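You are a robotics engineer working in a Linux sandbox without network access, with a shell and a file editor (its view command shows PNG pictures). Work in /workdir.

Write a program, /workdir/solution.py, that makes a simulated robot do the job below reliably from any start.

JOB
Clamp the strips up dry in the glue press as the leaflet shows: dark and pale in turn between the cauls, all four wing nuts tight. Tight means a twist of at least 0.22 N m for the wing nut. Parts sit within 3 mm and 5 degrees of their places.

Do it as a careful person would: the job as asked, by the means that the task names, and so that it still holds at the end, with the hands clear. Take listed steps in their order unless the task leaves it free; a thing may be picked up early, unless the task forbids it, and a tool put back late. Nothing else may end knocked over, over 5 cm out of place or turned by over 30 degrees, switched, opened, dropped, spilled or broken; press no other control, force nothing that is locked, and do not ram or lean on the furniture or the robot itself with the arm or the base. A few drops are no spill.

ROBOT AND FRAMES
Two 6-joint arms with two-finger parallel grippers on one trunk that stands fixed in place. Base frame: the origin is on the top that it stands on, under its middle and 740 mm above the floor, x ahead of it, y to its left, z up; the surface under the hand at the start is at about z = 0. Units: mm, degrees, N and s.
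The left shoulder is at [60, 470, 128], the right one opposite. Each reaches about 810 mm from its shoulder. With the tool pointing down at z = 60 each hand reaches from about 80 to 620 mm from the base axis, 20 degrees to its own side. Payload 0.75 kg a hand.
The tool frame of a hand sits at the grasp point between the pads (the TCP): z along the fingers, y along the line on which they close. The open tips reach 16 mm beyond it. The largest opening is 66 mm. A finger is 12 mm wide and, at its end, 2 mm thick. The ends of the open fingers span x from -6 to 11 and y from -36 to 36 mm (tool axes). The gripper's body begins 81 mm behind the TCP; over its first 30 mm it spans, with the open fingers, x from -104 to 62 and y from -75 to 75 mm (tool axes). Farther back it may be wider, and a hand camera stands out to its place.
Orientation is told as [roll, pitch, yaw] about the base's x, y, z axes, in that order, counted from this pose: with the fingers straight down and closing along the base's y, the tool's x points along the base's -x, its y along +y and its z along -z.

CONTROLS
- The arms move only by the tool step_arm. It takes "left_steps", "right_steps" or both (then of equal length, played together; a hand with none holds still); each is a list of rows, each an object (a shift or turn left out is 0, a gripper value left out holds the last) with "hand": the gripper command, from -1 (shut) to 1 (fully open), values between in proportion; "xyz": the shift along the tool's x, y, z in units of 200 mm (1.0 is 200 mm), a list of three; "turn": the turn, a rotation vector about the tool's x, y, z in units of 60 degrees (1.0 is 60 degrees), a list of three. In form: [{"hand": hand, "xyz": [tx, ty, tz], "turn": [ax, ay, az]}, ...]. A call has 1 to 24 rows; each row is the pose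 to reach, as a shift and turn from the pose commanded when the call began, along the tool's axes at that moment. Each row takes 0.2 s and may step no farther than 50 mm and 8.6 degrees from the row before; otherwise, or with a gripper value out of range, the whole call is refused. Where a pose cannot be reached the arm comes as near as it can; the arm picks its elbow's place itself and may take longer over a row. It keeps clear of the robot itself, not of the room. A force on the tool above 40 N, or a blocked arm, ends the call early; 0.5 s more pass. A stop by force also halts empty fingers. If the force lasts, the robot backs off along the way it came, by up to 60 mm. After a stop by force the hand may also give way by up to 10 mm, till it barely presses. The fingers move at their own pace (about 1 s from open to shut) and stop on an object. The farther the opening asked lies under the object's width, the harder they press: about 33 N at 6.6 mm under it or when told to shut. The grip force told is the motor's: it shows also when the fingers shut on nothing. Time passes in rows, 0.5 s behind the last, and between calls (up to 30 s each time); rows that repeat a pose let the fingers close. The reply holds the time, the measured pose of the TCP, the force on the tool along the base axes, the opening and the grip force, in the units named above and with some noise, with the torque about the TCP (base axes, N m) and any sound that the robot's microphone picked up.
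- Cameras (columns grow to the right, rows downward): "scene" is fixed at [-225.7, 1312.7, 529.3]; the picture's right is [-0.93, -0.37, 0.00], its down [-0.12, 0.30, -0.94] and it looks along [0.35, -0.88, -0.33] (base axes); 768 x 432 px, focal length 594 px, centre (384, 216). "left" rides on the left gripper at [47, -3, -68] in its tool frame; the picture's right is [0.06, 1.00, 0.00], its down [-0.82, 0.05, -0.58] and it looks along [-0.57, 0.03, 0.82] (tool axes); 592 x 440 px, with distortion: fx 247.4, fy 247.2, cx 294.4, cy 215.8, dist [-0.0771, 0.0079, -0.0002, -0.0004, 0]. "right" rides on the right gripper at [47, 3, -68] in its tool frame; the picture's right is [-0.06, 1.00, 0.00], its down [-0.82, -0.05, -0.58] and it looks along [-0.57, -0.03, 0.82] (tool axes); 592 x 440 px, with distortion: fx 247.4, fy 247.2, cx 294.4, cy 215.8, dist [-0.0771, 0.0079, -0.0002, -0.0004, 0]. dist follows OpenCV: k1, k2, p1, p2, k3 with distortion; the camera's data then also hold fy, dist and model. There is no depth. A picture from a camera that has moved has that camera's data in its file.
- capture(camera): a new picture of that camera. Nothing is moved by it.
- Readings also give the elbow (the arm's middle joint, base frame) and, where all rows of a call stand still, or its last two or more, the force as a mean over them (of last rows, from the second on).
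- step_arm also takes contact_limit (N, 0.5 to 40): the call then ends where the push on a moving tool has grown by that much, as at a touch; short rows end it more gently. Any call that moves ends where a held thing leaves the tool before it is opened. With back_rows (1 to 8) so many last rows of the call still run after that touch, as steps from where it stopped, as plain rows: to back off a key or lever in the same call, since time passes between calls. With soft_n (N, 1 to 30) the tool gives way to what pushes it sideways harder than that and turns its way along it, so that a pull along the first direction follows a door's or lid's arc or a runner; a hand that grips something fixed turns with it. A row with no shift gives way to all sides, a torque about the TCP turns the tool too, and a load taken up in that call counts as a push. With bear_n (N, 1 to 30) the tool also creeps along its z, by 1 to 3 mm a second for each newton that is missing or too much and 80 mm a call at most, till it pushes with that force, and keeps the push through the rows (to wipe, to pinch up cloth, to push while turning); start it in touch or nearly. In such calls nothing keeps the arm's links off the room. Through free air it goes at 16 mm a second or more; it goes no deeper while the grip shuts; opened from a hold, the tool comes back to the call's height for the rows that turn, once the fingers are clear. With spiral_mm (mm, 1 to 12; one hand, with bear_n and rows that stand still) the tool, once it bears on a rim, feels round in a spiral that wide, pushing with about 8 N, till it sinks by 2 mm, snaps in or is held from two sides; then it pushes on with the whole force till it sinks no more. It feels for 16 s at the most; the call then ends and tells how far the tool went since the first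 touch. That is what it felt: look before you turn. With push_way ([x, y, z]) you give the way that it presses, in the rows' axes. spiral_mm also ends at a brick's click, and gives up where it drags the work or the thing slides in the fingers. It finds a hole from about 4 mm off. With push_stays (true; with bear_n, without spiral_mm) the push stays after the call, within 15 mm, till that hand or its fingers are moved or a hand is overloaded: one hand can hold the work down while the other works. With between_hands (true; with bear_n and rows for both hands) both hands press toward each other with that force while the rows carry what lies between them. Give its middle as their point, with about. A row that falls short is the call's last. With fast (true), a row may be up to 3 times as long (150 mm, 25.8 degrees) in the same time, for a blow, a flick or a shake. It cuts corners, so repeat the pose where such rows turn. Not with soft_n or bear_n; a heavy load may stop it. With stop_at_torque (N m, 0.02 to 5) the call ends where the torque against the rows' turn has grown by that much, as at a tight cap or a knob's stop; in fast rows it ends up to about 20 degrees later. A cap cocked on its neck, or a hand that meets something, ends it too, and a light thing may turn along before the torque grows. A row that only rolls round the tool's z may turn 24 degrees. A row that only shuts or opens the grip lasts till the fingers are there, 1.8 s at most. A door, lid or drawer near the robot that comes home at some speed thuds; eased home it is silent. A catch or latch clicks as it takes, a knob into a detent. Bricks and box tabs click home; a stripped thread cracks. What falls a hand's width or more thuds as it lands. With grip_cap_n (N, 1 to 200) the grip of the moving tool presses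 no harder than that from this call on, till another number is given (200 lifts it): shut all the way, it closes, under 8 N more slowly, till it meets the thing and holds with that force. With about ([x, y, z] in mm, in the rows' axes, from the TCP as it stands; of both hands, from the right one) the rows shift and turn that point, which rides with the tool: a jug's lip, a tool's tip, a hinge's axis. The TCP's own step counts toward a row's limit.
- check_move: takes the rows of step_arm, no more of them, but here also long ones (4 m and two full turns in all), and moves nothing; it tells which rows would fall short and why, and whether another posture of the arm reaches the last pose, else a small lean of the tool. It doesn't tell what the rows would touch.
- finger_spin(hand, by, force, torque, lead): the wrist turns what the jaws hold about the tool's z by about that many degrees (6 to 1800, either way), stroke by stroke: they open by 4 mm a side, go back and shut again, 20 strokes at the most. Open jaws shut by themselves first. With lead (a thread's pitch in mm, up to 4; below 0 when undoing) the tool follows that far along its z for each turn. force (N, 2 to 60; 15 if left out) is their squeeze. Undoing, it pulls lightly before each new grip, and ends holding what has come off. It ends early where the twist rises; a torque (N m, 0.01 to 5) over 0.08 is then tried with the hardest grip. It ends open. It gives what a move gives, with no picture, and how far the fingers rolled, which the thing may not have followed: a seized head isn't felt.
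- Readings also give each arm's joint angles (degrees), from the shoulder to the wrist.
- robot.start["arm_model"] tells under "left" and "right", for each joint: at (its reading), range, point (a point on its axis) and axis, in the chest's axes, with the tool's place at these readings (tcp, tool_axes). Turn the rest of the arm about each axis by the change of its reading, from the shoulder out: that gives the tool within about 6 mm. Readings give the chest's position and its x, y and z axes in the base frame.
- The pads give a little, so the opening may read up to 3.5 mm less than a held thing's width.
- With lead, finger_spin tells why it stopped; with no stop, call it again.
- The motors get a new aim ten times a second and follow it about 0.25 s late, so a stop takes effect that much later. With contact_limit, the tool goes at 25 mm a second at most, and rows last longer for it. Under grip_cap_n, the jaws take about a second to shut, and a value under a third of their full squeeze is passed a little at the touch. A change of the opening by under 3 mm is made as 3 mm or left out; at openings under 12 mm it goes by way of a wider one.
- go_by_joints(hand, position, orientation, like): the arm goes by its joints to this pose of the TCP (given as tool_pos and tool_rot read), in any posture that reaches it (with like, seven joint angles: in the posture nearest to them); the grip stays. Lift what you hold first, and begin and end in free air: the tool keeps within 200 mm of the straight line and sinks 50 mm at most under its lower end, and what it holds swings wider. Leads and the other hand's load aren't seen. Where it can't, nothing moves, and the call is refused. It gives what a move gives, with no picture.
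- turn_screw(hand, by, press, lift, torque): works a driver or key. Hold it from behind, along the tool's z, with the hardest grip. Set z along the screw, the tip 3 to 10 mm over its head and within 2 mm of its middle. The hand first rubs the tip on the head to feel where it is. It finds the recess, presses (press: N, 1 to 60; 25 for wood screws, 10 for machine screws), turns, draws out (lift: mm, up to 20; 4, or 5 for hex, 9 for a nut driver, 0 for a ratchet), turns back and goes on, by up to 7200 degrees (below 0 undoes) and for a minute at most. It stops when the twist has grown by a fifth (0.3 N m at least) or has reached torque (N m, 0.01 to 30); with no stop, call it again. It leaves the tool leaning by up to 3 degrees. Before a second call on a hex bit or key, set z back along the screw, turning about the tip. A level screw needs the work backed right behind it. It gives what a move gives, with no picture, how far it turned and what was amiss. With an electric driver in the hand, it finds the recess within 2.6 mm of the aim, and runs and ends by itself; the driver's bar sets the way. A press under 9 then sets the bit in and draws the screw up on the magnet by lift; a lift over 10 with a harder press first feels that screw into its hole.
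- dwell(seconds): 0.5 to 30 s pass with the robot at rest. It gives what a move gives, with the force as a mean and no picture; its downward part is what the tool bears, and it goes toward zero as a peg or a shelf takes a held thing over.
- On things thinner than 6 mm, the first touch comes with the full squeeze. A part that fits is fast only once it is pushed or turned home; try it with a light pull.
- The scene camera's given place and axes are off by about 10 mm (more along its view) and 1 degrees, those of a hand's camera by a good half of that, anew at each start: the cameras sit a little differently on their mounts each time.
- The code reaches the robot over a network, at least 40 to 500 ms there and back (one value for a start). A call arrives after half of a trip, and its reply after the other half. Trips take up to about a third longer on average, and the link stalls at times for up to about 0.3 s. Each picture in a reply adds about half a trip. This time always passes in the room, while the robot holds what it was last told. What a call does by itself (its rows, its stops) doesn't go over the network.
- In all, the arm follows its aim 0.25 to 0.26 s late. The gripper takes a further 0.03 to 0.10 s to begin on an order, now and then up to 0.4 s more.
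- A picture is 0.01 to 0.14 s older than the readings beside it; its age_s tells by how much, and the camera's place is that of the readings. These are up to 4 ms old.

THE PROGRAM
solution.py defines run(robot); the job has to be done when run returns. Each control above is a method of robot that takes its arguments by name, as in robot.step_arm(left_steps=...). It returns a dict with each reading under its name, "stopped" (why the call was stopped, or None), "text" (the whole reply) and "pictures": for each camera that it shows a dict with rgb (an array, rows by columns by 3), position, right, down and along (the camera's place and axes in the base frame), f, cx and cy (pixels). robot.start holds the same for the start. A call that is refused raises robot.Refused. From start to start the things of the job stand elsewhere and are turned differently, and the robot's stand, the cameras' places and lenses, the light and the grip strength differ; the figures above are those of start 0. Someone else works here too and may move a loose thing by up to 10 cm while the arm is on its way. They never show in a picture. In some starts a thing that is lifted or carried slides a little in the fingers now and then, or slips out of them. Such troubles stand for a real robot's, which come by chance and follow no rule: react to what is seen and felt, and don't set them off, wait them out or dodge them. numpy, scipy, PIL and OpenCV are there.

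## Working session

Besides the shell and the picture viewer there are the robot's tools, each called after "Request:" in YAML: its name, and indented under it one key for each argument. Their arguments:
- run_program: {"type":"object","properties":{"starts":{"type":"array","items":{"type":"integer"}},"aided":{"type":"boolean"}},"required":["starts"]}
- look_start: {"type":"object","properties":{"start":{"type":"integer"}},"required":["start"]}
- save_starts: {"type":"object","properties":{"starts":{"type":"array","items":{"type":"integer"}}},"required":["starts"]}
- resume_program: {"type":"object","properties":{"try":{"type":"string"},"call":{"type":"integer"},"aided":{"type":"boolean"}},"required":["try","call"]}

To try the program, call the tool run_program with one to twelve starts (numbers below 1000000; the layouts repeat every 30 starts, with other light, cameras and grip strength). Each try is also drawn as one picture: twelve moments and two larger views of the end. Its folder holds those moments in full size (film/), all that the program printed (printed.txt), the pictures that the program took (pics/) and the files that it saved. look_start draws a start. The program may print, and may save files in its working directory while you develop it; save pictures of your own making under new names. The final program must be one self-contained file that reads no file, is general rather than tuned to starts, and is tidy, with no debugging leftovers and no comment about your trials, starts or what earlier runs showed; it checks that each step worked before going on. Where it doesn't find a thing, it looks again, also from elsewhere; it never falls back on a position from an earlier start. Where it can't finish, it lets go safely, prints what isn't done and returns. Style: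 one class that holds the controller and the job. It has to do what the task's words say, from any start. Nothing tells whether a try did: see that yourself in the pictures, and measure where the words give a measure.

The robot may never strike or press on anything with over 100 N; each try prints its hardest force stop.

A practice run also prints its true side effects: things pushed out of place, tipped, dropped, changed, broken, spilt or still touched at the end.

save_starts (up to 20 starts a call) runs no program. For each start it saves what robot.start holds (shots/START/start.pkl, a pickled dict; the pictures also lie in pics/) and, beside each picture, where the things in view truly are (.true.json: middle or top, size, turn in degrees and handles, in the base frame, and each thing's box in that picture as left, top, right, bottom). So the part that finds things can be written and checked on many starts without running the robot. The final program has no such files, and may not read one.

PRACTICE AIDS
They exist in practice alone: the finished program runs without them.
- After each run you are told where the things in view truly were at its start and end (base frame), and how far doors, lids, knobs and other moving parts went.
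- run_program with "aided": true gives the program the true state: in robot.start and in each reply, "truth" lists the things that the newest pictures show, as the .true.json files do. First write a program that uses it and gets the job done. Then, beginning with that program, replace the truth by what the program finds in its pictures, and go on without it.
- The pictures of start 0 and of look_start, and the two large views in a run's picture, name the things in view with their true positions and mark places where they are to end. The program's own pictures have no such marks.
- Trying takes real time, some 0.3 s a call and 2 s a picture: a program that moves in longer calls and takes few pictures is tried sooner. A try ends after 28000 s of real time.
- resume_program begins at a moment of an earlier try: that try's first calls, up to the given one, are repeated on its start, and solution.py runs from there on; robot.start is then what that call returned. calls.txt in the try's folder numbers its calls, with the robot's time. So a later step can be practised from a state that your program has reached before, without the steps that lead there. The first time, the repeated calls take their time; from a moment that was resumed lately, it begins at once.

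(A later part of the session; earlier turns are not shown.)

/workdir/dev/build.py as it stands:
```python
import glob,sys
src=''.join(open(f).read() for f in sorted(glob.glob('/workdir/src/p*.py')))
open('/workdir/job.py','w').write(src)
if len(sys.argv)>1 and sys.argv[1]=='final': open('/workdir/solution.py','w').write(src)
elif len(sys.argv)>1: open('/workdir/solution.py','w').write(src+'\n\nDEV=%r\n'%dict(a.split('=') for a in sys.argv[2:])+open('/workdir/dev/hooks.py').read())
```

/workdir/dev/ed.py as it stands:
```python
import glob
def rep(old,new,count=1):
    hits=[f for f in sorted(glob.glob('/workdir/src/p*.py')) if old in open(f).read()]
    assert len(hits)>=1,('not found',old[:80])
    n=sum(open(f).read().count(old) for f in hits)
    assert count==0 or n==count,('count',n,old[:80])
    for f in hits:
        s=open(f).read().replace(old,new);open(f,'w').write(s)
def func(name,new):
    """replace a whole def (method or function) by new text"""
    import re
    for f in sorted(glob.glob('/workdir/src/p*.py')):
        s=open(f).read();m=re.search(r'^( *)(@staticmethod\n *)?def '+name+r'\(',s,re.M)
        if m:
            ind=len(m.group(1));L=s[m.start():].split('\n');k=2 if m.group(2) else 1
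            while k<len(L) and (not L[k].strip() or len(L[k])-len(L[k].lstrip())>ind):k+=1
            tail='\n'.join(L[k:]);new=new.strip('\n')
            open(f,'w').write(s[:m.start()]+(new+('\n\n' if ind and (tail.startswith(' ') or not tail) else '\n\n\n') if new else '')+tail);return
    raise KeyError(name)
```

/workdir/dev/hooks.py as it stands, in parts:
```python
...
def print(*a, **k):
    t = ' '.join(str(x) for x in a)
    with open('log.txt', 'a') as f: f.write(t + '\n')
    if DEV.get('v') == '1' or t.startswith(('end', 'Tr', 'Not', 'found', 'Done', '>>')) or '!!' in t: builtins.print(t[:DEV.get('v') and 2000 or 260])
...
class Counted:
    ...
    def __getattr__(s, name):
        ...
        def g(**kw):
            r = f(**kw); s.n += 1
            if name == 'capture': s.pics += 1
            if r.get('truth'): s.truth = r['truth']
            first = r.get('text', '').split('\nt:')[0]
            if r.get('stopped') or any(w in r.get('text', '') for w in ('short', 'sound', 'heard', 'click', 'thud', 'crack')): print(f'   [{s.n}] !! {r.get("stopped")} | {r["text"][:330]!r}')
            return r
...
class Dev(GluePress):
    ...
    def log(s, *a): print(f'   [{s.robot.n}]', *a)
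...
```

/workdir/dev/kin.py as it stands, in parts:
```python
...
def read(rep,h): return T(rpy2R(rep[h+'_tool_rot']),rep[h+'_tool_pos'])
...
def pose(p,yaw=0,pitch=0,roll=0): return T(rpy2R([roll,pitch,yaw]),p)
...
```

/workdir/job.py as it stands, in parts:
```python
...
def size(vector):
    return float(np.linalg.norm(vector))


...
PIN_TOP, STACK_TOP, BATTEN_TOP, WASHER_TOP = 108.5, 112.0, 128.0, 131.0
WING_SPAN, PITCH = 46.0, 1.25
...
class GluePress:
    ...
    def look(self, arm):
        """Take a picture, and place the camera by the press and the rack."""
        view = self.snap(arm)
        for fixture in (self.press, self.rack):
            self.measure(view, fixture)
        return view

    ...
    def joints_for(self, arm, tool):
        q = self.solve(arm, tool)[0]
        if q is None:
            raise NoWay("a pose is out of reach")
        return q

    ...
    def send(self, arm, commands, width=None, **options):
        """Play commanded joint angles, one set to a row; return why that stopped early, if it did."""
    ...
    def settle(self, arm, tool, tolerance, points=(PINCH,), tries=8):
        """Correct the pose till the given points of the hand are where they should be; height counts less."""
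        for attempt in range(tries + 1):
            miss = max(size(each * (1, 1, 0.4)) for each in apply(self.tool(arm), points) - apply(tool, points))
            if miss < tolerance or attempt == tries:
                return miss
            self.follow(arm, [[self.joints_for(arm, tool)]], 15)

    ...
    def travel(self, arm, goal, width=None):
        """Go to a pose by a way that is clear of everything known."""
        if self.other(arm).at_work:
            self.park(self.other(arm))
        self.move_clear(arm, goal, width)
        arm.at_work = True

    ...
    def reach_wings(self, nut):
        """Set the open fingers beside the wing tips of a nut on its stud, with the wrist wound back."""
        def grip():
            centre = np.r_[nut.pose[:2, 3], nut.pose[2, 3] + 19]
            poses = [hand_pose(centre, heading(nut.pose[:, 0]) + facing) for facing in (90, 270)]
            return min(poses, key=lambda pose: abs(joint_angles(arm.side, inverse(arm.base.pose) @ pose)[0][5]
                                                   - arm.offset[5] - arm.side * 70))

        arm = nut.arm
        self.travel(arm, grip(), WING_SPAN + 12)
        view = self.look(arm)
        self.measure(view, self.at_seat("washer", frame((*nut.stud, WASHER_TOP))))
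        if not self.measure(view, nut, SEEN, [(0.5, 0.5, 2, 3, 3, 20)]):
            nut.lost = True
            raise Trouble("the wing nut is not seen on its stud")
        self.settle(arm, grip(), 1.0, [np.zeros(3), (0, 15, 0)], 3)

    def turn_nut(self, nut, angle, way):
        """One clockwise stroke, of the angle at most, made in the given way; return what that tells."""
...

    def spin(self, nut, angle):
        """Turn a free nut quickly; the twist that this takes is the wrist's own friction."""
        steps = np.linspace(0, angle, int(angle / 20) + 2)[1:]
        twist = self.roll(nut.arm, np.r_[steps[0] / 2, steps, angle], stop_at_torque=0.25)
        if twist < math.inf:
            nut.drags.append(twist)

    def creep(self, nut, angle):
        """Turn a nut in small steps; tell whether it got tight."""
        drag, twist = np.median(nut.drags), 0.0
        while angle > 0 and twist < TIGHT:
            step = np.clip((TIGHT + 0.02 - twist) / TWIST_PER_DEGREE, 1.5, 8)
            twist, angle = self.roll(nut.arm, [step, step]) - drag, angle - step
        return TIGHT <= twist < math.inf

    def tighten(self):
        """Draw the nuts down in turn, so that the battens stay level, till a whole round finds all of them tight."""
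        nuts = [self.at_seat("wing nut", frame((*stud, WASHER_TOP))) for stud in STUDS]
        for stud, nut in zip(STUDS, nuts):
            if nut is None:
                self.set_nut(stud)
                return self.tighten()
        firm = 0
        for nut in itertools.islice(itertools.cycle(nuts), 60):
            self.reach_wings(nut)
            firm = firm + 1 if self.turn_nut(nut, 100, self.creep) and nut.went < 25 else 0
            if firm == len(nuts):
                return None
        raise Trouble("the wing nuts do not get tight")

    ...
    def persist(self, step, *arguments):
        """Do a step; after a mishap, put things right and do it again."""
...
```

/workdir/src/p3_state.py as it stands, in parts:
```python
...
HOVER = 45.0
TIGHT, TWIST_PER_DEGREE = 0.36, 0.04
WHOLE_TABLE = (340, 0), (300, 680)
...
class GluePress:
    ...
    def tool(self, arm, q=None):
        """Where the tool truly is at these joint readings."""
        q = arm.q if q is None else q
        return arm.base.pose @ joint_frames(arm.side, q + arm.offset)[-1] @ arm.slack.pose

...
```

```bash
cd /workdir/runs/026_start0; cat printed.txt | head; grep -v "settle\|see " log.txt | cut -c1-230 | head -150
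```

```text
end: stage 24 call 1381 pics 100 wall 1065 cpu 85
== stage 19 persist ['find_nuts'] call 510 wall 0 cpu 1
   [510] find_again wing nut [473.61  94.93  18.14]
   [520] identify wing nut 0.67 n345 [473.69  94.91  18.41] lean 0
   [520] identify wing nut 0.61 n306 [473.96  32.77  18.53] lean 1
   [520] identify wing nut 0.65 n290 [474.59 -28.93  18.32] lean 1
   [520] identify wing nut 0.61 n329 [475.14 -91.08  18.36] lean 0
== stage 20 persist ['set_nut', (-42, 64)] call 520 wall 12 cpu 5
   [520] plan wing nut: left cost 1.1 gap 4.9 fall 0.0 open 57.0 | at [474.  32.  41.] lean 20 q6 -50 str 566 -> at [200.  65. 160.] lean 20 q6 -4 str 424 (0.1s)
   [533] grip 43.8 force 33.0
   [542] poke True off [-0.23 -0.08 -4.42] lean 0.2
   [548] nut [-42.05  63.52 136.49] head 15 lean 1.1 q6 -2 left
   [549] grip 42.0 force 32.5
   [551] turn 180 went 160 None drag 0.11 [0.11]
   [556] nut [-41.79  63.57 136.07] head -145 lean 1.2 q6 17 left
   [557] grip 43.8 force 32.7
   [559] turn 180 went 178 None drag 0.095 [0.08]
   [565] nut [-41.62  63.53 135.48] head 36 lean 1.1 q6 19 left
   [566] grip 43.8 force 32.5
   [568] turn 180 went 180 None drag 0.11 [0.11]
   [571] nut [-41.55  63.51 134.72] head -143 lean 1.1 q6 20 left
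   [572] grip 43.8 force 33.2
   [574] turn 180 went 180 None drag 0.11 [0.17]
   [578] nut [-41.45  63.53 134.03] head 37 lean 1.1 q6 20 left
   [579] grip 42.2 force 33.5
   [581] turn 180 went 180 None drag 0.11 [0.08]
   [586] nut [-41.4   63.61 133.53] head -143 lean 1.3 q6 20 left
   [587] grip 42.5 force 32.3
   [589] turn 180 went 180 None drag 0.11 [0.16]
   [593] nut [-41.41  63.55 132.88] head 38 lean 1.2 q6 20 left
   [594] grip 43.8 force 32.4
   [596] turn 180 went 180 None drag 0.11 [0.13]
   [600] nut [-41.45  63.62 132.39] head -143 lean 1.3 q6 20 left
   [601] grip 43.8 force 32.7
   [603] turn 180 went 180 None drag 0.11 [0.11]
   [607] nut [-41.38  63.6  131.69] head 37 lean 1.3 q6 20 left
== stage 21 persist ['set_nut', (42, 64)] call 607 wall 82 cpu 14
   [607] plan wing nut: right cost 1.4 gap 5.2 fall 0.0 open 57.0 | at [475. -29.  41.] lean 30 q6 -62 str 548 -> at [284.  66. 160.] lean 30 q6 -10 str 526 (0.1s)
   [617] grip 43.8 force 33.1
   [629] poke True off [-0.05  0.92 -4.04] lean 0.3
   [635] nut [ 41.78  64.27 138.  ] head -17 lean 0.9 q6 138 left
   [636] grip 42.1 force 33.0
   [638] turn 180 went 179 None drag 0.13 [0.13]
   [644] nut [ 41.77  64.39 137.31] head 164 lean 1.0 q6 137 left
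   [645] grip 43.8 force 33.1
   [647] turn 180 went 180 None drag 0.125 [0.12]
   [651] nut [ 41.72  64.36 136.75] head -16 lean 1.2 q6 137 left
   [652] grip 43.8 force 32.9
   [654] turn 180 went 180 None drag 0.13 [0.13]
   [658] nut [ 41.75  64.36 136.14] head 166 lean 1.1 q6 139 left
   [659] grip 43.8 force 32.7
   [661] turn 180 went 180 None drag 0.13 [0.15]
   [665] nut [ 41.73  64.42 135.42] head -13 lean 1.1 q6 140 left
   [666] grip 43.8 force 32.7
   [668] turn 180 went 180 None drag 0.13 [0.13]
   [673] nut [ 41.69  64.39 134.8 ] head 167 lean 1.1 q6 140 left
   [674] grip 42.3 force 33.4
   [676] turn 180 went 180 None drag 0.13 [0.15]
   [680] nut [ 41.72  64.43 134.22] head -13 lean 1.3 q6 140 left
   [681] grip 43.8 force 33.2
   [683] turn 180 went 180 None drag 0.13 [0.09]
   [687] nut [ 41.69  64.42 133.54] head 168 lean 1.3 q6 141 left
   [688] grip 43.8 force 32.9
   [690] turn 180 went 180 None drag 0.13 [0.1]
   [694] nut [ 41.66  64.41 132.9 ] head -12 lean 0.9 q6 141 left
   [695] grip 42.2 force 32.8
   [697] turn 180 went 179 None drag 0.13 [0.11]
   [702] nut [ 41.63  64.33 132.35] head 169 lean 1.2 q6 142 left
   [703] grip 43.8 force 33.0
   [705] turn 180 went 180 None drag 0.13 [0.16]
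   [711] nut [ 41.61  64.36 131.69] head -10 lean 0.9 q6 143 left
== stage 22 persist ['set_nut', (-42, -64)] call 711 wall 175 cpu 26
   [711] plan wing nut: left cost 0.3 gap 5.3 fall 0.0 open 57.0 | at [474.  93.  41.] lean 15 q6 -54 str 539 -> at [200. -64. 159.] lean 15 q6 2 str 550 (0.1s)
   [721] grip 43.8 force 33.4
   [732] poke True off [ 0.28 -0.68 -4.62] lean 0.8
   [738] nut [-42.2  -63.37 137.09] head 15 lean 0.9 q6 -32 right
   [739] grip 43.8 force 32.9
   [741] turn 180 went 179 None drag 0.16 [0.16]
   [747] nut [-42.32 -63.35 136.31] head -165 lean 0.9 q6 -32 right
   [748] grip 43.8 force 32.8
   [750] turn 180 went 180 None drag 0.165 [0.17]
   [754] nut [-42.41 -63.33 135.55] head 16 lean 1.0 q6 -33 right
   [755] grip 42.4 force 33.0
   [757] turn 180 went 180 None drag 0.16 [0.15]
   [763] nut [-42.36 -63.35 134.88] head -165 lean 0.9 q6 -32 right
   [764] grip 42.2 force 32.7
   [766] turn 180 went 179 None drag 0.165 [0.19]
   [770] nut [-42.42 -63.35 134.31] head 16 lean 0.9 q6 -33 right
   [771] grip 43.8 force 33.4
   [773] turn 180 went 180 None drag 0.17 [0.17]
   [779] nut [-42.43 -63.38 133.62] head -164 lean 1.0 q6 -33 right
   [780] grip 42.3 force 33.0
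   [782] turn 180 went 179 None drag 0.17 [0.17]
   [786] nut [-42.42 -63.43 133.1 ] head 16 lean 0.9 q6 -33 right
   [787] grip 43.8 force 32.7
   [789] turn 180 went 180 None drag 0.17 [0.14]
   [792] nut [-42.42 -63.41 132.48] head -164 lean 1.0 q6 -33 right
   [793] grip 43.8 force 32.7
   [795] turn 180 went 179 None drag 0.165 [0.15]
   [799] nut [-42.45 -63.43 131.84] head 17 lean 0.9 q6 -34 right
   [800] grip 43.8 force 32.8
   [802] turn 66 went 66 None drag 0.17 [0.17]
   [806] nut [-42.47 -63.93 132.23] head -50 lean 0.5 q6 -147 right
   [807] grip 43.8 force 32.7
   [809] turn 178 went 178 None drag 0.165 [0.13]
   [813] nut [-42.5  -64.11 131.74] head 132 lean 0.6 q6 -149 right
== stage 23 persist ['set_nut', (42, -64)] call 813 wall 267 cpu 39
   [813] plan wing nut: right cost 0.2 gap 5.3 fall 0.0 open 57.0 | at [475. -89.  41.] lean 15 q6 -54 str 543 -> at [285. -60. 159.] lean 15 q6 3 str 475 (0.2s)
   [822] grip 43.8 force 32.5
   [831] poke True off [-0.08  1.02 -3.49] lean 0.7
   [836] nut [ 42.07 -63.77 137.56] head -31 lean 1.2 q6 3 right
   [837] grip 43.8 force 32.7
   [839] turn 180 went 159 None drag 0.16 [0.16]
   [845] nut [ 42.   -63.59 136.89] head 171 lean 0.8 q6 -18 right
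   [846] grip 43.8 force 33.3
   [848] turn 180 went 179 None drag 0.16999999999999998 [0.18]
   [852] nut [ 42.03 -63.54 136.2 ] head -9 lean 1.0 q6 -19 right
   [853] grip 43.8 force 32.9
   [855] turn 180 went 180 None drag 0.17 [0.17]
   [859] nut [ 41.93 -63.55 135.58] head 171 lean 0.9 q6 -19 right
   [860] grip 43.8 force 32.9
   [862] turn 180 went 180 None drag 0.165 [0.15]
   [866] nut [ 41.95 -63.48 134.9 ] head -8 lean 0.9 q6 -19 right
   [867] grip 43.8 force 33.0
   [869] turn 180 went 180 None drag 0.16 [0.13]
   [873] nut [ 41.88 -63.53 134.26] head 172 lean 0.8 q6 -19 right
   [874] grip 43.8 force 33.3
   [876] turn 180 went 179 None drag 0.155 [0.15]
   [881] nut [ 41.9  -63.48 133.66] head -7 lean 0.8 q6 -20 right
   [882] grip 43.8 force 32.7
   [884] turn 180 went 180 None drag 0.16 [0.17]
   [890] nut [ 41.88 -63.44 132.94] head 173 lean 0.9 q6 -20 right
   [891] grip 43.8 force 32.4
   [893] turn 180 went 180 None drag 0.155 [0.12]
   [899] nut [ 41.86 -63.52 132.37] head -9 lean 0.8 q6 -19 right
   [900] grip 43.8 force 32.7
   [902] turn 180 went 180 None drag 0.15 [0.13]
   [908] nut [ 41.92 -63.55 131.77] head 171 lean 0.8 q6 -18 right
== stage 24 persist ['tighten'] call 908 wall 349 cpu 50
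   [914] nut [-41.32  63.59 131.71] head 37 lean 1.4 q6 20 left
   [915] grip 43.8 force 33.1
   [929] turn 100 went 103 False drag 0.11 [0.12, 0.11, 0.12, 0.13, 0.14, 0.11, 0.13, 0.13, 0.13, 0.12, 0.15, 0.11, 0.14]
   [932] nut [ 41.61  64.34 131.65] head -10 lean 0.9 q6 143 left
   [933] grip 43.8 force 33.0
   [947] turn 100 went 104 False drag 0.13 [0.09, 0.11, 0.12, 0.11, 0.14, 0.1, 0.1, 0.15, 0.15, 0.1, 0.13, 0.14, 0.13]
   [952] nut [-42.52 -64.14 131.71] head 132 lean 0.7 q6 -150 right
   [953] grip 43.8 force 33.1
   [967] turn 100 went 103 False drag 0.165 [0.12, 0.14, 0.13, 0.17, 0.13, 0.15, 0.17, 0.1, 0.15, 0.13, 0.13, 0.12, 0.1]
   [969] nut [ 41.91 -63.55 131.74] head 171 lean 0.8 q6 -18 right
   [970] grip 43.8 force 32.2
   [984] turn 100 went 104 False drag 0.15 [0.21, 0.14, 0.17, 0.15, 0.13, 0.17, 0.18, 0.14, 0.17, 0.17, 0.13, 0.17, 0.2]
```

View /workdir/runs/026_start0/film.png

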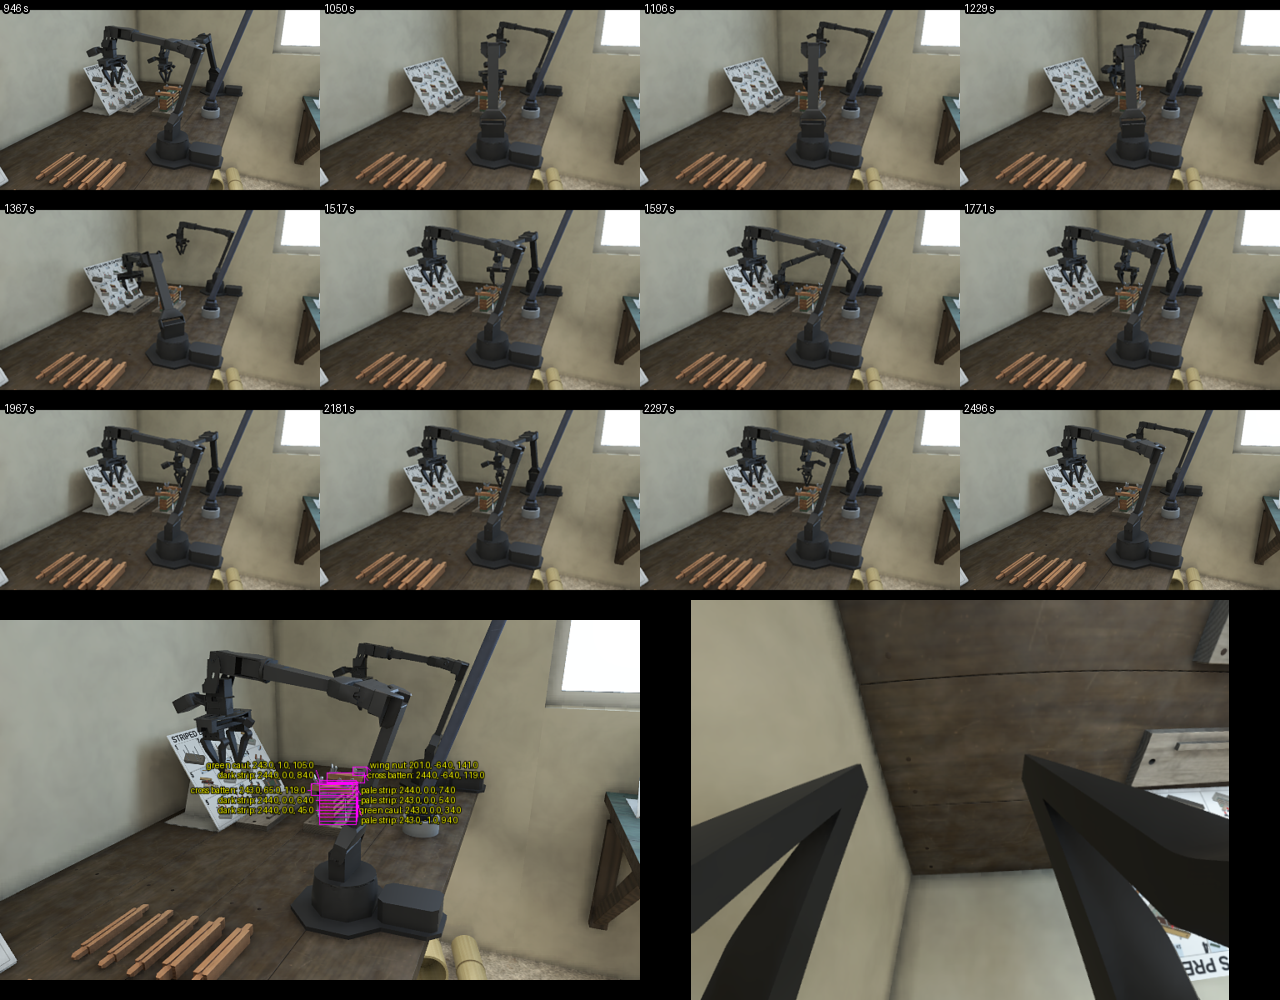

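```bash
cd /workdir/runs/026_start0; awk '/stage 24/{f=1} f' log.txt | grep -v "settle\|see \|grip" | cut -c1-200 | tail -n +9 | sed 's/0\.\([0-9]\)/.\1/g; s/, / /g'
```

```text
   [984] turn 100 went 104 False drag .15 [.21 .14 .17 .15 .13 .17 .18 .14 .17 .17 .13 .17 .2]
   [990] nut [-41.54  63.86 131.58] head -68 lean 1.9 q6 95 left
   [1005] turn 100 went 103 False drag .11 [.2 .11 .13 .14 .13 .12 .11 .12 .09 .14 .12 .12 .13]
   [1007] nut [ 41.66  64.22 131.38] head -113 lean 1.3 q6 39 left
   [1022] turn 100 went 103 False drag .13 [.12 .18 .13 .13 .13 .13 .13 .17 .13 .16 .16 .15 .14]
   [1028] nut [-42.57 -64.01 131.15] head 30 lean .8 q6 -48 right
   [1043] turn 100 went 103 False drag .165 [.12 .1 .17 .18 .23 .16 .19 .15 .16 .17 .21 .17 .22]
   [1046] nut [ 41.63 -63.69 131.44] head 67 lean 1.5 q6 -94 right
   [1061] turn 100 went 103 False drag .15 [.2 .19 .19 .17 .17 .16 .15 .19 .16 .15 .15 .14 .21]
   [1065] nut [-41.65  63.57 131.48] head -169 lean 1.9 q6 -6 left
   [1080] turn 100 went 103 False drag .11 [.13 .14 .11 .14 .13 .14 .16 .09 .11 .1 .11 .11 .14]
   [1083] nut [ 41.66  64.21 13.75] head 142 lean 1.8 q6 116 left
   [1098] turn 100 went 101 False drag .13 [.12 .17 .15 .19 .17 .23 .2 .19 .23 .19 .21 .18 .2]
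   [1103] nut [-42.67 -63.97 13.75] head -74 lean .7 q6 -123 right
   [1118] turn 100 went 101 False drag .165 [.2 .21 .23 .25 .26 .22 .21 .2 .2 .24 .22 .26 .24]
   [1120] nut [ 41.75 -63.76 131.23] head -35 lean 1.2 q6 9 right
   [1135] turn 100 went 103 False drag .15 [.15 .18 .17 .18 .14 .2 .2 .18 .22 .18 .17 .16 .17]
   [1139] nut [-41.62  63.75 131.45] head 87 lean 1.5 q6 70 left
   [1154] turn 100 went 104 False drag .11 [.14 .13 .08 .13 .17 .15 .12 .16 .14 .12 .11 .12 .15]
   [1157] nut [ 41.75  63.95 13.87] head 44 lean 1.9 q6 17 left
   [1170] turn 100 went 75 True drag .13 [.24 .23 .25 .26 .27 .22 .26 .21 .24 .25 .64]
   [1176] nut [-42.52 -63.66 13.51] head -174 lean 1.3 q6 -24 right
   [1193] turn 100 went 105 False drag .165 [.3 .25 .23 .29 .24 .23 .22 .25 .28 .29 .28 .3 .3 .31 .34]
   [1196] nut [ 41.51 -63.62 13.95] head -140 lean 1.0 q6 -69 right
   [1211] turn 100 went 104 False drag .15 [.19 .17 .09 .15 .09 .17 .19 .15 .19 .13 .18 .21 .2]
   [1217] nut [-41.59  63.92 13.98] head -18 lean 1.4 q6 145 left
   [1232] turn 100 went 103 False drag .11 [.18 .17 .16 .1 .18 .15 .13 .14 .15 .18 .17 .18 .12]
   [1236] nut [ 41.71  64.06 13.57] head -28 lean 1.7 q6 125 left
   [1239] turn 100 went 8 True drag .13 [.51]
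   [1244] nut [-42.63 -63.66 13.08] head 81 lean .5 q6 -99 right
   [1259] turn 100 went 67 True drag .165 [.32 .31 .35 .38 .32 .35 .28 .38 .38 .31 .38 .39 .71]
   [1264] nut [ 41.41 -63.78 13.86] head 118 lean .5 q6 -145 right
   [1279] turn 100 went 101 False drag .15 [.19 .2 .18 .2 .22 .22 .19 .19 .23 .21 .24 .18 .24]
   [1282] nut [-41.52  63.79 131.05] head -120 lean 1.0 q6 42 left
   [1297] turn 100 went 103 False drag .11 [.17 .12 .11 .15 .13 .17 .15 .11 .15 .15 .13 .16 .16]
   [1301] nut [ 41.77  64.23 13.6 ] head -27 lean 1.5 q6 126 left
   [1304] turn 100 went 6 True drag .13 [.55]
   [1310] nut [-42.34 -63.38 13.06] head 16 lean .9 q6 -33 right
   [1313] turn 100 went 8 True drag .165 [.61]
   [1316] nut [ 41.42 -63.47 13.65] head 17 lean .9 q6 -44 right
   [1327] turn 100 went 66 True drag .15 [.19 .2 .25 .24 .25 .23 .28 .21 .56]
   [1330] nut [-41.34  63.92 13.49] head 136 lean 1.6 q6 120 left
   [1345] turn 100 went 102 False drag .11 [.12 .17 .16 .13 .16 .13 .15 .13 .2 .16 .19 .17 .23]
   [1350] nut [ 41.77  64.34 13.43] head -27 lean 1.5 q6 125 left
   [1353] turn 100 went 7 True drag .13 [.55]
   [1359] nut [-42.28 -63.29 129.92] head 16 lean 1.4 q6 -33 right
   [1362] turn 100 went 8 True drag .165 [.59]
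   [1366] nut [ 41.37 -63.77 13.54] head -49 lean .8 q6 -158 right
   [1369] turn 100 went 7 True drag .15 [.56]
   [1374] nut [-41.24  63.59 13.35] head 36 lean 1.6 q6 19 left
   [1379] turn 100 went 20 True drag .11 [.2 .23 .6]
end: stage 24 call 1381 pics 100 wall 1065 cpu 85
```

```bash
cd /workdir/dev
cat > e13.py <<'E'
from ed import *
rep('''        arm = nut.arm
        self.travel(arm, grip(), WING_SPAN + 12)
        view = self.look(arm)
''','''        arm = nut.arm
        if size(self.tool(arm)[:3, 3] - grip()[:3, 3]) < 4:
            self.roll(arm, arm.side * (arm.q[5] - self.joints_for(arm, grip())[5]), 22)
        else:
            self.travel(arm, grip(), WING_SPAN + 12)
        view = self.look(arm)
''')
rep("self.settle(arm, grip(), 1.0, [np.zeros(3), (0, 15, 0)], 3)","self.settle(arm, grip(), 1.3, [np.zeros(3), (0, 15, 0)], 3)")
func('roll','''
    def roll(self, arm, angle, pace, **options):
        """Turn the wrist clockwise, by pace a row; return the twist against that, infinite after a stop."""
        arm.way[5] = -arm.side * np.sign(angle)
        angles = [*np.linspace(0, angle, int(abs(angle) / pace) + 2)[1:], angle]
        stopped = self.send(arm, [arm.command - arm.side * each * np.eye(6)[5] for each in angles], **options)
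        return math.inf if stopped else arm.reply[arm.name + "_ft_torque"][2]
''')
func('spin','''
    def spin(self, nut, angle):
        """Turn a nut quickly; tell whether it ran freely, in which case the twist is the wrist's own friction."""
        twist = self.roll(nut.arm, angle, 20 if nut.pose[2, 3] > WASHER_TOP + 0.5 else 9, stop_at_torque=0.22)
        free = twist < np.median(nut.drags or [0.3]) + 0.25
        nut.drags += [twist] * bool(free)
        return free
''')
rep("self.roll(nut.arm, [step, step]) - drag","self.roll(nut.arm, step, 9) - drag")
rep("TIGHT, TWIST_PER_DEGREE = 0.36, 0.04","TIGHT, TWIST_PER_DEGREE = 0.36, 0.05")
rep('''        firm = 0
        for nut in itertools''','''        for nut in nuts:
            for _ in range(6):
                self.reach_wings(nut)
                if not self.turn_nut(nut, 180, self.spin):
                    break
        firm = 0
        for nut in itertools''')
E
python3 e13.py
cat > x8.py <<'E'
s.skip=0;s.stage=23
_sf=type(s).set_fingers
def sf(self,arm,w):
    p=self.tool(arm)[:3,3];_sf(self,arm,w)
    if w: self.log('opened; moved',self.tool(arm)[:3,3]-p,'cmd-q',arm.command-arm.q)
type(s).set_fingers=sf
s.persist(s.tighten)
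E
python3 build.py dev resume=/workdir/runs/026_start0/state_23_908.pkl exp=/workdir/dev/x8.py; grep -h "grip " ../runs/023*/printed.txt ../runs/023*/log.txt 2>/dev/null | awk '{print $5}' | sort -n | uniq -c | head -20
```

```text
      1 25.4
      2 25.5
      2 25.6
      1 25.7
      1 25.8
      1 25.9
      2 26.0
      1 26.5
      1 30.1
      1 30.5
      2 30.7
      1 30.8
      2 31.0
```

Request:
resume_program:
  try: "026_start0"
  call: 908

```text
start 0: the program ran to its end; ended at 2077 s after 143 calls; force stops 0; side effects: none; picture: runs/027_start0/film.png
truly, at the start (base frame, mm): green caul middle [263.0, 175.0, 6.0], turned 1.0 degrees; dark strip middle [328.0, 257.0, 5.0], turned 3.0 degrees; pale strip middle [304.0, -261.0, 5.0], turned 4.0 degrees; dark strip middle [298.0, 332.0, 5.0], turned 5.0 degrees; pale strip middle [288.0, -334.0, 5.0], turned 0.0 degrees; dark strip middle [359.0, 498.0, 5.0], turned -117.0 degrees; pale strip middle [293.0, -448.0, 5.0], turned -152.0 degrees; green caul middle [216.0, -178.0, 6.0], turned 4.0 degrees; cross batten middle [338.0, 69.0, 8.0], turned -83.0 degrees; cross batten middle [326.0, -71.0, 8.0], turned -87.0 degrees; guide pin middle [452.0, 140.0, 54.0], turned -89.0 degrees; guide pin middle [455.0, -140.0, 54.0], turned -89.0 degrees; wide washer middle [425.0, 93.0, 28.0], turned -89.0 degrees; wide washer middle [426.0, 31.0, 28.0], turned -89.0 degrees; wide washer middle [426.0, -31.0, 28.0], turned -89.0 degrees; wide washer middle [427.0, -93.0, 28.0], turned -89.0 degrees
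truly, at the end (base frame, mm): green caul middle [243.0, 0.0, 34.0], turned -90.0 degrees; dark strip middle [244.0, 0.0, 45.0], turned -90.0 degrees; pale strip middle [243.0, 0.0, 54.0], turned 90.0 degrees; dark strip middle [244.0, 0.0, 64.0], turned -90.0 degrees; pale strip middle [244.0, 0.0, 74.0], turned 90.0 degrees; dark strip middle [244.0, 0.0, 84.0], turned 90.0 degrees; pale strip middle [243.0, -1.0, 94.0], turned -90.0 degrees; green caul middle [242.0, 0.0, 105.0], turned 90.0 degrees; cross batten middle [243.0, 64.0, 119.0], turned 1.0 degrees; cross batten middle [243.0, -64.0, 119.0], turned -1.0 degrees; guide pin middle [243.0, -88.0, 57.0], turned -124.0 degrees; wide washer middle [201.0, 63.0, 128.0], turned 29.0 degrees; wide washer middle [284.0, 64.0, 128.0], turned -24.0 degrees; wide washer middle [201.0, -65.0, 128.0], turned -157.0 degrees; wide washer middle [285.0, -65.0, 128.0], turned 152.0 degrees; wing nut middle [201.0, -64.0, 141.0], turned -72.0 degrees
   [938] !! stopped in row 4 (left hand): the torque grew by the amount asked; the commanded pose is now the measured one | 't: 1838.6\nleft_tool_pos: [200.0, 63.6, 148.4]\nleft_tool_rot: [-0.3, 0.0, -74.1]\nleft_wrist_force: [0.7, 0.5, 0.8]\nleft_ft_torque: [
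   [956] !! stopped in row 3 (left hand): the torque grew by the amount asked; the commanded pose is now the measured one | 't: 1876.2\nleft_tool_pos: [284.5, 64.2, 146.3]\nleft_tool_rot: [0.6, 0.1, 72.4]\nleft_wrist_force: [2.2, -0.9, 1.9]\nleft_ft_torque: [-
   [983] !! stopped in row 4 (right hand): the torque grew by the amount asked; the commanded pose is now the measured one | 't: 1939.6\nleft_tool_pos: [315.0, 461.2, 283.0]\nleft_tool_rot: [-1.7, -1.0, 2.5]\nleft_wrist_force: [1.1, -0.4, -0.3]\nleft_ft_torque
   [1013] !! stopped in row 4 (right hand): the torque grew by the amount asked; the commanded pose is now the measured one | 't: 2000.0\nleft_tool_pos: [314.9, 461.3, 283.3]\nleft_tool_rot: [-1.7, -1.1, 2.4]\nleft_wrist_force: [0.0, -0.6, -0.3]\nleft_ft_torqu
end: stage 24 call 1051 pics 20 wall 266 cpu 16
```

```bash
cd /workdir/runs/027_start0; grep -v "settle\|see \|grip\|!!" log.txt | cut -c1-200 | sed 's/, / /g' | awk '/opened/{o=$0; next} /turn/{print $0, "|", o; next} {print}' | cut -c1-210; grep -n -A12 "stopped in row" calls.txt | head -5; sed -n 28,34p calls.txt | cut -c1-300
```

```text
== stage 24 persist ['tighten'] call 908 wall 0 cpu 1
   [911] nut [-41.35  63.63 131.76] head 37 lean 1.1 q6 20 left
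   [914] turn 180 went 179 True drag 0.11 [0.11] |    [914] opened; moved [ 0.1 -0.3 -0. ] cmd-q [ 0.04 -0.55 -0.43  0.16 -0.42 -0.8 ]
   [917] nut [-41.3   63.67 131.12] head -143 lean 1.3 q6 20 left
   [920] turn 180 went 180 True drag 0.11 [0.12] |    [920] opened; moved [ 0.69 -1.9   0.5 ] cmd-q [-0.27 -1.5  -1.09  0.18  0.13 -0.38]
   [923] nut [-41.24  63.65 130.44] head 37 lean 1.4 q6 20 left
   [926] turn 180 went 180 True drag 0.11 [0.17] |    [926] opened; moved [-0.  -0.1  0.6] cmd-q [-0.2  -1.37 -0.78  0.1   0.48 -0.42]
   [929] nut [-41.05  63.65 129.91] head -142 lean 1.4 q6 20 left
   [932] turn 180 went 180 True drag 0.11499999999999999 [0.24] |    [932] opened; moved [ 1.18 -3.4  -0.11] cmd-q [-0.19 -0.63 -1.    0.06  0.35 -0.27]
   [936] nut [-40.73  63.71 129.5 ] head 38 lean 1.0 q6 21 left
   [939] turn 180 went 24 False drag 0.11499999999999999 [inf] |    [939] opened; moved [ 0.09 -0.2  -0.  ] cmd-q [ 0.01  0.03 -0.04 -0.01  0.11 -0.39]
   [944] nut [ 41.63  64.51 131.67] head -10 lean 0.7 q6 142 left
   [947] turn 180 went 180 True drag 0.13 [0.22] |    [947] opened; moved [-0.6  0.7 -0.2] cmd-q [ 0.25  0.37  0.07 -0.3   0.17 -0.63]
   [949] nut [ 41.65  64.6  131.05] head 171 lean 0.9 q6 142 left
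   [952] turn 180 went 180 True drag 0.13 [0.31] |    [952] opened; moved [-0.1  0.1 -0.1] cmd-q [ 0.27  0.25 -0.13 -0.22  0.54 -0.3 ]
   [954] nut [ 41.56  64.75 130.43] head -9 lean 1.1 q6 144 left
   [957] turn 180 went 10 False drag 0.13 [inf] |    [957] opened; moved [-0.2  -0.    0.09] cmd-q [ 0.01 -0.03  0.06 -0.07 -0.1  -0.28]
   [964] nut [-42.54 -64.2  131.65] head 132 lean 0.8 q6 -150 right
   [967] turn 180 went 179 True drag 0.17 [0.21] |    [967] opened; moved [-0.81 -0.17 -0.06] cmd-q [-0.45 -0.24 -1.2  -0.02  0.07  0.34]
   [969] nut [-42.55 -64.2  131.08] head -46 lean 0.9 q6 -149 right
   [972] turn 180 went 180 True drag 0.17 [0.2] |    [972] opened; moved [ 0.3   0.08 -0.04] cmd-q [-0.37 -0.37 -1.13  0.02 -0.02  0.15]
   [976] nut [-42.47 -64.3  130.36] head 135 lean 1.2 q6 -152 right
   [979] turn 180 went 179 True drag 0.17 [0.29] |    [979] opened; moved [-0.96 -1.46 -0.17] cmd-q [-0.04 -0.43 -1.08  0.08 -0.04  0.17]
   [981] nut [-42.45 -64.22 129.74] head -44 lean 1.4 q6 -152 right
   [984] turn 180 went 28 False drag 0.17 [inf] |    [984] opened; moved [-0.52 -0.38  0.02] cmd-q [-0.    0.02 -0.02 -0.1  -0.12  0.92]
   [990] nut [ 41.87 -63.62 131.84] head 172 lean 0.5 q6 -19 right
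   [993] turn 180 went 180 True drag 0.155 [0.18] |    [993] opened; moved [-0.21 -0.2   0.19] cmd-q [-0.17 -1.15  0.45 -0.08 -0.47  1.58]
   [995] nut [ 41.94 -63.58 131.36] head -6 lean 0.5 q6 -19 right
   [998] turn 180 went 179 True drag 0.16 [0.19] |    [998] opened; moved [-0.91 -0.74 -0.  ] cmd-q [-0.12 -0.98  0.27 -0.47  0.07  1.77]
   [1003] nut [ 41.94 -63.44 130.9 ] head 175 lean 0.4 q6 -22 right
   [1006] turn 180 went 180 True drag 0.165 [0.24] |    [1006] opened; moved [-0.41 -0.19 -0.1 ] cmd-q [ 0.15 -0.14  0.77 -0.04 -0.28  1.58]
   [1011] nut [ 42.03 -63.19 130.32] head -5 lean 0.6 q6 -22 right
   [1014] turn 180 went 28 False drag 0.165 [inf] |    [1014] opened; moved [-0.  -0.1 -0. ] cmd-q [ 0.01  0.03 -0.05 -0.    0.03  0.2 ]
   [1020] nut [-40.97  63.74 129.13] head 18 lean 1.9 q6 1 left
   [1023] turn 100 went 8 True drag 0.11499999999999999 [1.21] |    [1023] opened; moved [ 0.08  0.17 -0.08] cmd-q [-0.17  0.42  0.08  0.31 -0.04 -0.75]
   [1029] nut [ 41.59  64.91 130.56] head -9 lean 1.1 q6 144 left
   [1033] turn 100 went 8 True drag 0.13 [0.45 0.77] |    [1033] opened; moved [-0.1 -0.2 -0. ] cmd-q [ 0.21  0.94 -0.14  0.36  0.28 -2.33]
   [1040] nut [-42.56 -64.2  129.62] head -70 lean 1.7 q6 -128 right
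   [1043] turn 100 went 7 True drag 0.17 [0.71] |    [1043] opened; moved [0.01 1.07 0.09] cmd-q [-0.16  0.59 -0.68  0.41  0.19  1.08]
   [1048] nut [ 42.12 -63.2  130.24] head -30 lean 1.2 q6 3 right
   [1051] turn 100 went 8 True drag 0.165 [0.62] |    [1051] opened; moved [-0.09 -0.21 -0.61] cmd-q [-0.23  0.31  0.32 -0.06 -0.21  1.28]
end: stage 24 call 1051 pics 20 wall 266 cpu 16
28 61.7 s step_arm
29 61.9 s capture
30 64.9 s step_arm
31 66.4 s step_arm
32 66.5 s capture
33 68.0 s step_arm
34 68.1 s capture
```

```bash
cd /workdir/dev
python3 - <<'E'
from ed import *
rep("20 if nut.pose[2, 3] > WASHER_TOP + 0.5 else 9,","20 if nut.pose[2, 3] > WASHER_TOP + 0.5 else 7.9,")
rep("TIGHT, TWIST_PER_DEGREE = 0.36, 0.05","TIGHT, TWIST_PER_DEGREE = 0.36, 0.08")
rep("TWIST_PER_DEGREE, 1.5, 8)","TWIST_PER_DEGREE, 1.5, 5)")
s=open('hooks.py').read()
s=s.replace("""print(f'   [{s.n}] !! {r.get("stopped")} | {r["text"][:330]!r}')""","""print(f'   [{s.n}]', '--' if 'torque grew' in str(r.get('stopped')) and 'crack' not in r['text'] else '!!', str(r.get("stopped"))[:110], '|', [l[:110] for l in r['text'].split('\\n') if any(w in l for w in ('short', 'sound', 'heard', 'click', 'thud', 'crack'))])""")
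open('hooks.py','w').write(s)
E
df -h /workdir | tail -1; du -sh ../runs; rm -rf ../runs/00[2-9]*/views ../runs/01*/views ../runs/02[0-4]*/views; du -sh ../runs; python3 build.py dev
```

```text
/dev/vda        252G  2.9G   79G   4% /
1.4G	../runs
1.1G	../runs
```

Request:
run_program:
  starts: [1,2,3,6]

```text
start 1: the program ran to its end; ended at 263 s after 110 calls; force stops 0; side effects: none; picture: runs/028_start1/film.png
truly, at the start (base frame, mm): green caul middle [256.0, 131.0, 6.0], turned 3.0 degrees; dark strip middle [341.0, 204.0, 5.0], turned 1.0 degrees; pale strip middle [338.0, -310.0, 5.0], turned 0.0 degrees; dark strip middle [334.0, 282.0, 5.0], turned 0.0 degrees; pale strip middle [336.0, -382.0, 5.0], turned 6.0 degrees; dark strip middle [341.0, 460.0, 5.0], turned 16.0 degrees; pale strip middle [349.0, -506.0, 5.0], turned -9.0 degrees; green caul middle [335.0, -235.0, 6.0], turned 5.0 degrees; cross batten middle [395.0, -121.0, 8.0], turned 106.0 degrees; cross batten middle [501.0, -361.0, 8.0], turned 90.0 degrees; guide pin middle [498.0, 90.0, 54.0], turned -90.0 degrees; guide pin middle [498.0, -190.0, 54.0], turned -90.0 degrees; wide washer middle [470.0, 43.0, 28.0], turned -90.0 degrees; wide washer middle [470.0, -19.0, 28.0], turned -90.0 degrees; wide washer middle [470.0, -81.0, 28.0], turned -90.0 degrees; wide washer middle [470.0, -143.0, 28.0], turned -90.0 degrees
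truly, at the end (base frame, mm): green caul middle [256.0, 131.0, 6.0], turned 3.0 degrees; dark strip middle [341.0, 204.0, 5.0], turned 1.0 degrees; pale strip middle [338.0, -310.0, 5.0], turned 0.0 degrees; dark strip middle [334.0, 282.0, 5.0], turned 0.0 degrees; pale strip middle [336.0, -382.0, 5.0], turned 6.0 degrees; dark strip middle [341.0, 460.0, 5.0], turned 16.0 degrees; pale strip middle [349.0, -506.0, 5.0], turned -9.0 degrees; green caul middle [335.0, -235.0, 6.0], turned 5.0 degrees; cross batten middle [395.0, -121.0, 8.0], turned 106.0 degrees; cross batten middle [501.0, -361.0, 8.0], turned 90.0 degrees; guide pin middle [498.0, 90.0, 54.0], turned -90.0 degrees; guide pin middle [267.0, 2.0, 33.0], turned -35.0 degrees; wide washer middle [470.0, 43.0, 28.0], turned -90.0 degrees; wide washer middle [470.0, -19.0, 28.0], turned -90.0 degrees; wide washer middle [470.0, -81.0, 28.0], turned -90.0 degrees; wide washer middle [470.0, -143.0, 28.0], turned -90.0 degrees
   [95] !! None | ["right hand out of reach, approached as far as the arm can: row 1 (row 1: the arm can't take that pose from thi"]
Trying again, as there is no place to look from.
Trying again, as there is no place to look from.
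Trying again, as there is no place to look from.
Trying again, as there is no place to look from.
Trying again, as there is no place to look from.
Not done, as there is no place to look from: guide pins, stack of cauls and strips, cross battens, washers, wing nuts, tightening.
end: stage 2 call 110 pics 37 wall 169 cpu 43

start 2: the program ran to its end; ended at 1722 s after 779 calls; force stops 0; side effects: none; picture: runs/028_start2/film.png
truly, at the start (base frame, mm): green caul middle [331.0, 76.0, 6.0], turned -3.0 degrees; dark strip middle [341.0, 151.0, 5.0], turned 1.0 degrees; pale strip middle [379.0, -356.0, 5.0], turned 0.0 degrees; dark strip middle [354.0, 227.0, 5.0], turned 0.0 degrees; pale strip middle [370.0, -466.0, 5.0], turned 13.0 degrees; dark strip middle [350.0, 323.0, 5.0], turned 6.0 degrees; pale strip middle [302.0, -604.0, 5.0], turned -12.0 degrees; green caul middle [316.0, -286.0, 6.0], turned 4.0 degrees; cross batten middle [393.0, -41.0, 8.0], turned -90.0 degrees; cross batten middle [400.0, -180.0, 8.0], turned -89.0 degrees; guide pin middle [499.0, -4.0, 54.0], turned -89.0 degrees; guide pin middle [502.0, -284.0, 54.0], turned -89.0 degrees; wide washer middle [472.0, -51.0, 28.0], turned -89.0 degrees; wide washer middle [472.0, -113.0, 28.0], turned -89.0 degrees; wide washer middle [473.0, -175.0, 28.0], turned -89.0 degrees; wide washer middle [474.0, -237.0, 28.0], turned -89.0 degrees
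truly, at the end (base frame, mm): green caul middle [294.0, -100.0, 34.0], turned -90.0 degrees; dark strip middle [294.0, -100.0, 45.0], turned -90.0 degrees; pale strip middle [294.0, -100.0, 55.0], turned 90.0 degrees; dark strip middle [293.0, -100.0, 65.0], turned -90.0 degrees; pale strip middle [293.0, -100.0, 75.0], turned 90.0 degrees; dark strip middle [293.0, -99.0, 85.0], turned -90.0 degrees; pale strip middle [292.0, -101.0, 95.0], turned 90.0 degrees; green caul middle [294.0, -100.0, 106.0], turned 90.0 degrees; cross batten middle [293.0, -165.0, 120.0], turned -180.0 degrees; cross batten middle [294.0, -37.0, 120.0], turned 0.0 degrees; guide pin middle [293.0, -188.0, 57.0], turned -101.0 degrees; wide washer middle [335.0, -36.0, 130.0], turned -158.0 degrees; wide washer middle [252.0, -36.0, 130.0], turned 157.0 degrees; wide washer middle [251.0, -165.0, 130.0], turned 158.0 degrees; wide washer middle [334.0, -164.0, 130.0], turned -158.0 degrees; wing nut middle [538.0, -62.0, 26.0], turned -180.0 degrees
found cross batten 368 moved [32.45 92.18 -0.82] lean 1 placed False
Trying again, as the fingers missed the wing nut.
Trying again, as there is no way to take a wing nut.
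Trying again, as there is no way to take a wing nut.
Trying again, as there is no way to take a wing nut.
Trying again, as there is no way to take a wing nut.
Not done, as there is no way to take a wing nut: wing nuts, tightening.
end: stage 21 call 779 pics 221 wall 1568 cpu 828

start 3: the program ran to its end; ended at 266 s after 115 calls; force stops 0; side effects: press pin is still touched; picture: runs/028_start3/film.png
truly, at the start (base frame, mm): green caul middle [307.0, 190.0, 6.0], turned -2.0 degrees; dark strip middle [331.0, 254.0, 5.0], turned 1.0 degrees; pale strip middle [338.0, -260.0, 5.0], turned 0.0 degrees; dark strip middle [272.0, 341.0, 5.0], turned -173.0 degrees; pale strip middle [384.0, -321.0, 5.0], turned 178.0 degrees; dark strip middle [301.0, 524.0, 5.0], turned 173.0 degrees; pale strip middle [540.0, -426.0, 5.0], turned -21.0 degrees; green caul middle [331.0, -194.0, 6.0], turned -1.0 degrees; cross batten middle [392.0, 71.0, 8.0], turned -73.0 degrees; cross batten middle [379.0, -88.0, 8.0], turned -98.0 degrees; guide pin middle [498.0, 140.0, 54.0], turned -90.0 degrees; guide pin middle [498.0, -140.0, 54.0], turned -90.0 degrees; wide washer middle [470.0, 93.0, 28.0], turned -90.0 degrees; wide washer middle [470.0, 31.0, 28.0], turned -90.0 degrees; wide washer middle [470.0, -31.0, 28.0], turned -90.0 degrees; wide washer middle [470.0, -93.0, 28.0], turned -90.0 degrees
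truly, at the end (base frame, mm): green caul middle [307.0, 190.0, 6.0], turned -2.0 degrees; dark strip middle [331.0, 254.0, 5.0], turned 1.0 degrees; pale strip middle [338.0, -260.0, 5.0], turned 0.0 degrees; dark strip middle [272.0, 341.0, 5.0], turned -173.0 degrees; pale strip middle [384.0, -321.0, 5.0], turned 178.0 degrees; dark strip middle [301.0, 524.0, 5.0], turned 173.0 degrees; pale strip middle [540.0, -426.0, 5.0], turned -21.0 degrees; green caul middle [331.0, -194.0, 6.0], turned -1.0 degrees; cross batten middle [392.0, 71.0, 8.0], turned -73.0 degrees; cross batten middle [379.0, -88.0, 8.0], turned -98.0 degrees; guide pin middle [498.0, 140.0, 54.0], turned -90.0 degrees; guide pin middle [301.0, -458.0, 249.0], turned -118.0 degrees; wide washer middle [470.0, 93.0, 28.0], turned -90.0 degrees; wide washer middle [470.0, 31.0, 28.0], turned -90.0 degrees; wide washer middle [470.0, -31.0, 28.0], turned -90.0 degrees; wide washer middle [470.0, -93.0, 28.0], turned -90.0 degrees
Trying again, as the guide pin is not seen in the fingers.
   [92] !! stopped in row 8 (right hand): the arm was blocked (hand on something outside); the commanded pose is now the  | []
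Trying again, as the right arm was stopped: stopped in row 8 (right hand): the arm was blocked (hand on something outside); the commanded pose is now the measured one.
   [97] !! stopped in row 6 (right hand): the arm was blocked (hand on something outside); the commanded pose is now the  | []
Trying again, as the right arm was stopped: stopped in row 6 (right hand): the arm was blocked (hand on something outside); the commanded pose is now the measured one.
   [101] !! stopped in row 6 (right hand): the arm was blocked (hand on something outside); the commanded pose is now the  | []
Trying again, as the right arm was stopped: stopped in row 6 (right hand): the arm was blocked (hand on something outside); the commanded pose is now the measured one.
   [105] !! stopped in row 6 (right hand): the arm was blocked (hand on something outside); the commanded pose is now the  | []
Trying again, as the right arm was stopped: stopped in row 6 (right hand): the arm was blocked (hand on something outside); the commanded pose is now the measured one.
   [109] !! stopped in row 6 (right hand): the arm was blocked (hand on something outside); the commanded pose is now the  | []
Not done, as the right arm was stopped: stopped in row 6 (right hand): the arm was blocked (hand on something outside); the commanded pose is now the measured one: guide pins, stack of cauls and strips, cross battens, washers, wing nuts, tightening.
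   [113] !! stopped in row 6 (right hand): the arm was blocked (hand on something outside); the commanded pose is now the  | []
end: stage 2 call 115 pics 35 wall 180 cpu 45

start 6: the program ran to its end; ended at 1712 s after 796 calls; force stops 0; side effects: none; picture: runs/028_start6/film.png
truly, at the start (base frame, mm): green caul middle [281.0, 189.0, 6.0], turned -1.0 degrees; dark strip middle [269.0, 263.0, 5.0], turned 6.0 degrees; pale strip middle [318.0, -271.0, 5.0], turned -2.0 degrees; dark strip middle [338.0, 334.0, 5.0], turned 0.0 degrees; pale strip middle [338.0, -334.0, 5.0], turned 0.0 degrees; dark strip middle [383.0, 498.0, 5.0], turned -28.0 degrees; pale strip middle [314.0, -464.0, 5.0], turned 135.0 degrees; green caul middle [298.0, -194.0, 6.0], turned -3.0 degrees; cross batten middle [407.0, 74.0, 8.0], turned -83.0 degrees; cross batten middle [389.0, -65.0, 8.0], turned -72.0 degrees; guide pin middle [500.0, 128.0, 54.0], turned -89.0 degrees; guide pin middle [506.0, -152.0, 54.0], turned -89.0 degrees; wide washer middle [473.0, 81.0, 28.0], turned -89.0 degrees; wide washer middle [475.0, 19.0, 28.0], turned -89.0 degrees; wide washer middle [476.0, -43.0, 28.0], turned -89.0 degrees; wide washer middle [477.0, -105.0, 28.0], turned -89.0 degrees
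truly, at the end (base frame, mm): green caul middle [293.0, 0.0, 34.0], turned -90.0 degrees; dark strip middle [292.0, 1.0, 45.0], turned -90.0 degrees; pale strip middle [293.0, 0.0, 55.0], turned 90.0 degrees; dark strip middle [293.0, 0.0, 65.0], turned -90.0 degrees; pale strip middle [293.0, 0.0, 75.0], turned 90.0 degrees; dark strip middle [292.0, 1.0, 85.0], turned -90.0 degrees; pale strip middle [293.0, -1.0, 95.0], turned -90.0 degrees; green caul middle [292.0, 0.0, 106.0], turned 90.0 degrees; cross batten middle [293.0, -65.0, 120.0], turned 0.0 degrees; cross batten middle [293.0, 64.0, 120.0], turned 179.0 degrees; wide washer middle [250.0, -64.0, 130.0], turned -38.0 degrees; wide washer middle [334.0, -64.0, 130.0], turned -152.0 degrees; wing nut middle [251.0, -64.0, 144.0], turned 16.0 degrees; wing nut middle [335.0, 64.0, 143.0], turned 6.0 degrees; wing nut middle [546.0, -158.0, 26.0], turned -84.0 degrees; sash stile middle [303.0, 710.0, 13.0], turned -90.0 degrees
Trying again, as there is no way to take a wing nut.
Trying again, as there is no way to take a wing nut.
Trying again, as there is no way to take a wing nut.
Trying again, as there is no way to take a wing nut.
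Trying again, as there is no way to take a wing nut.
Not done, as there is no way to take a wing nut: wing nuts, tightening.
end: stage 22 call 796 pics 201 wall 910 cpu 182
```

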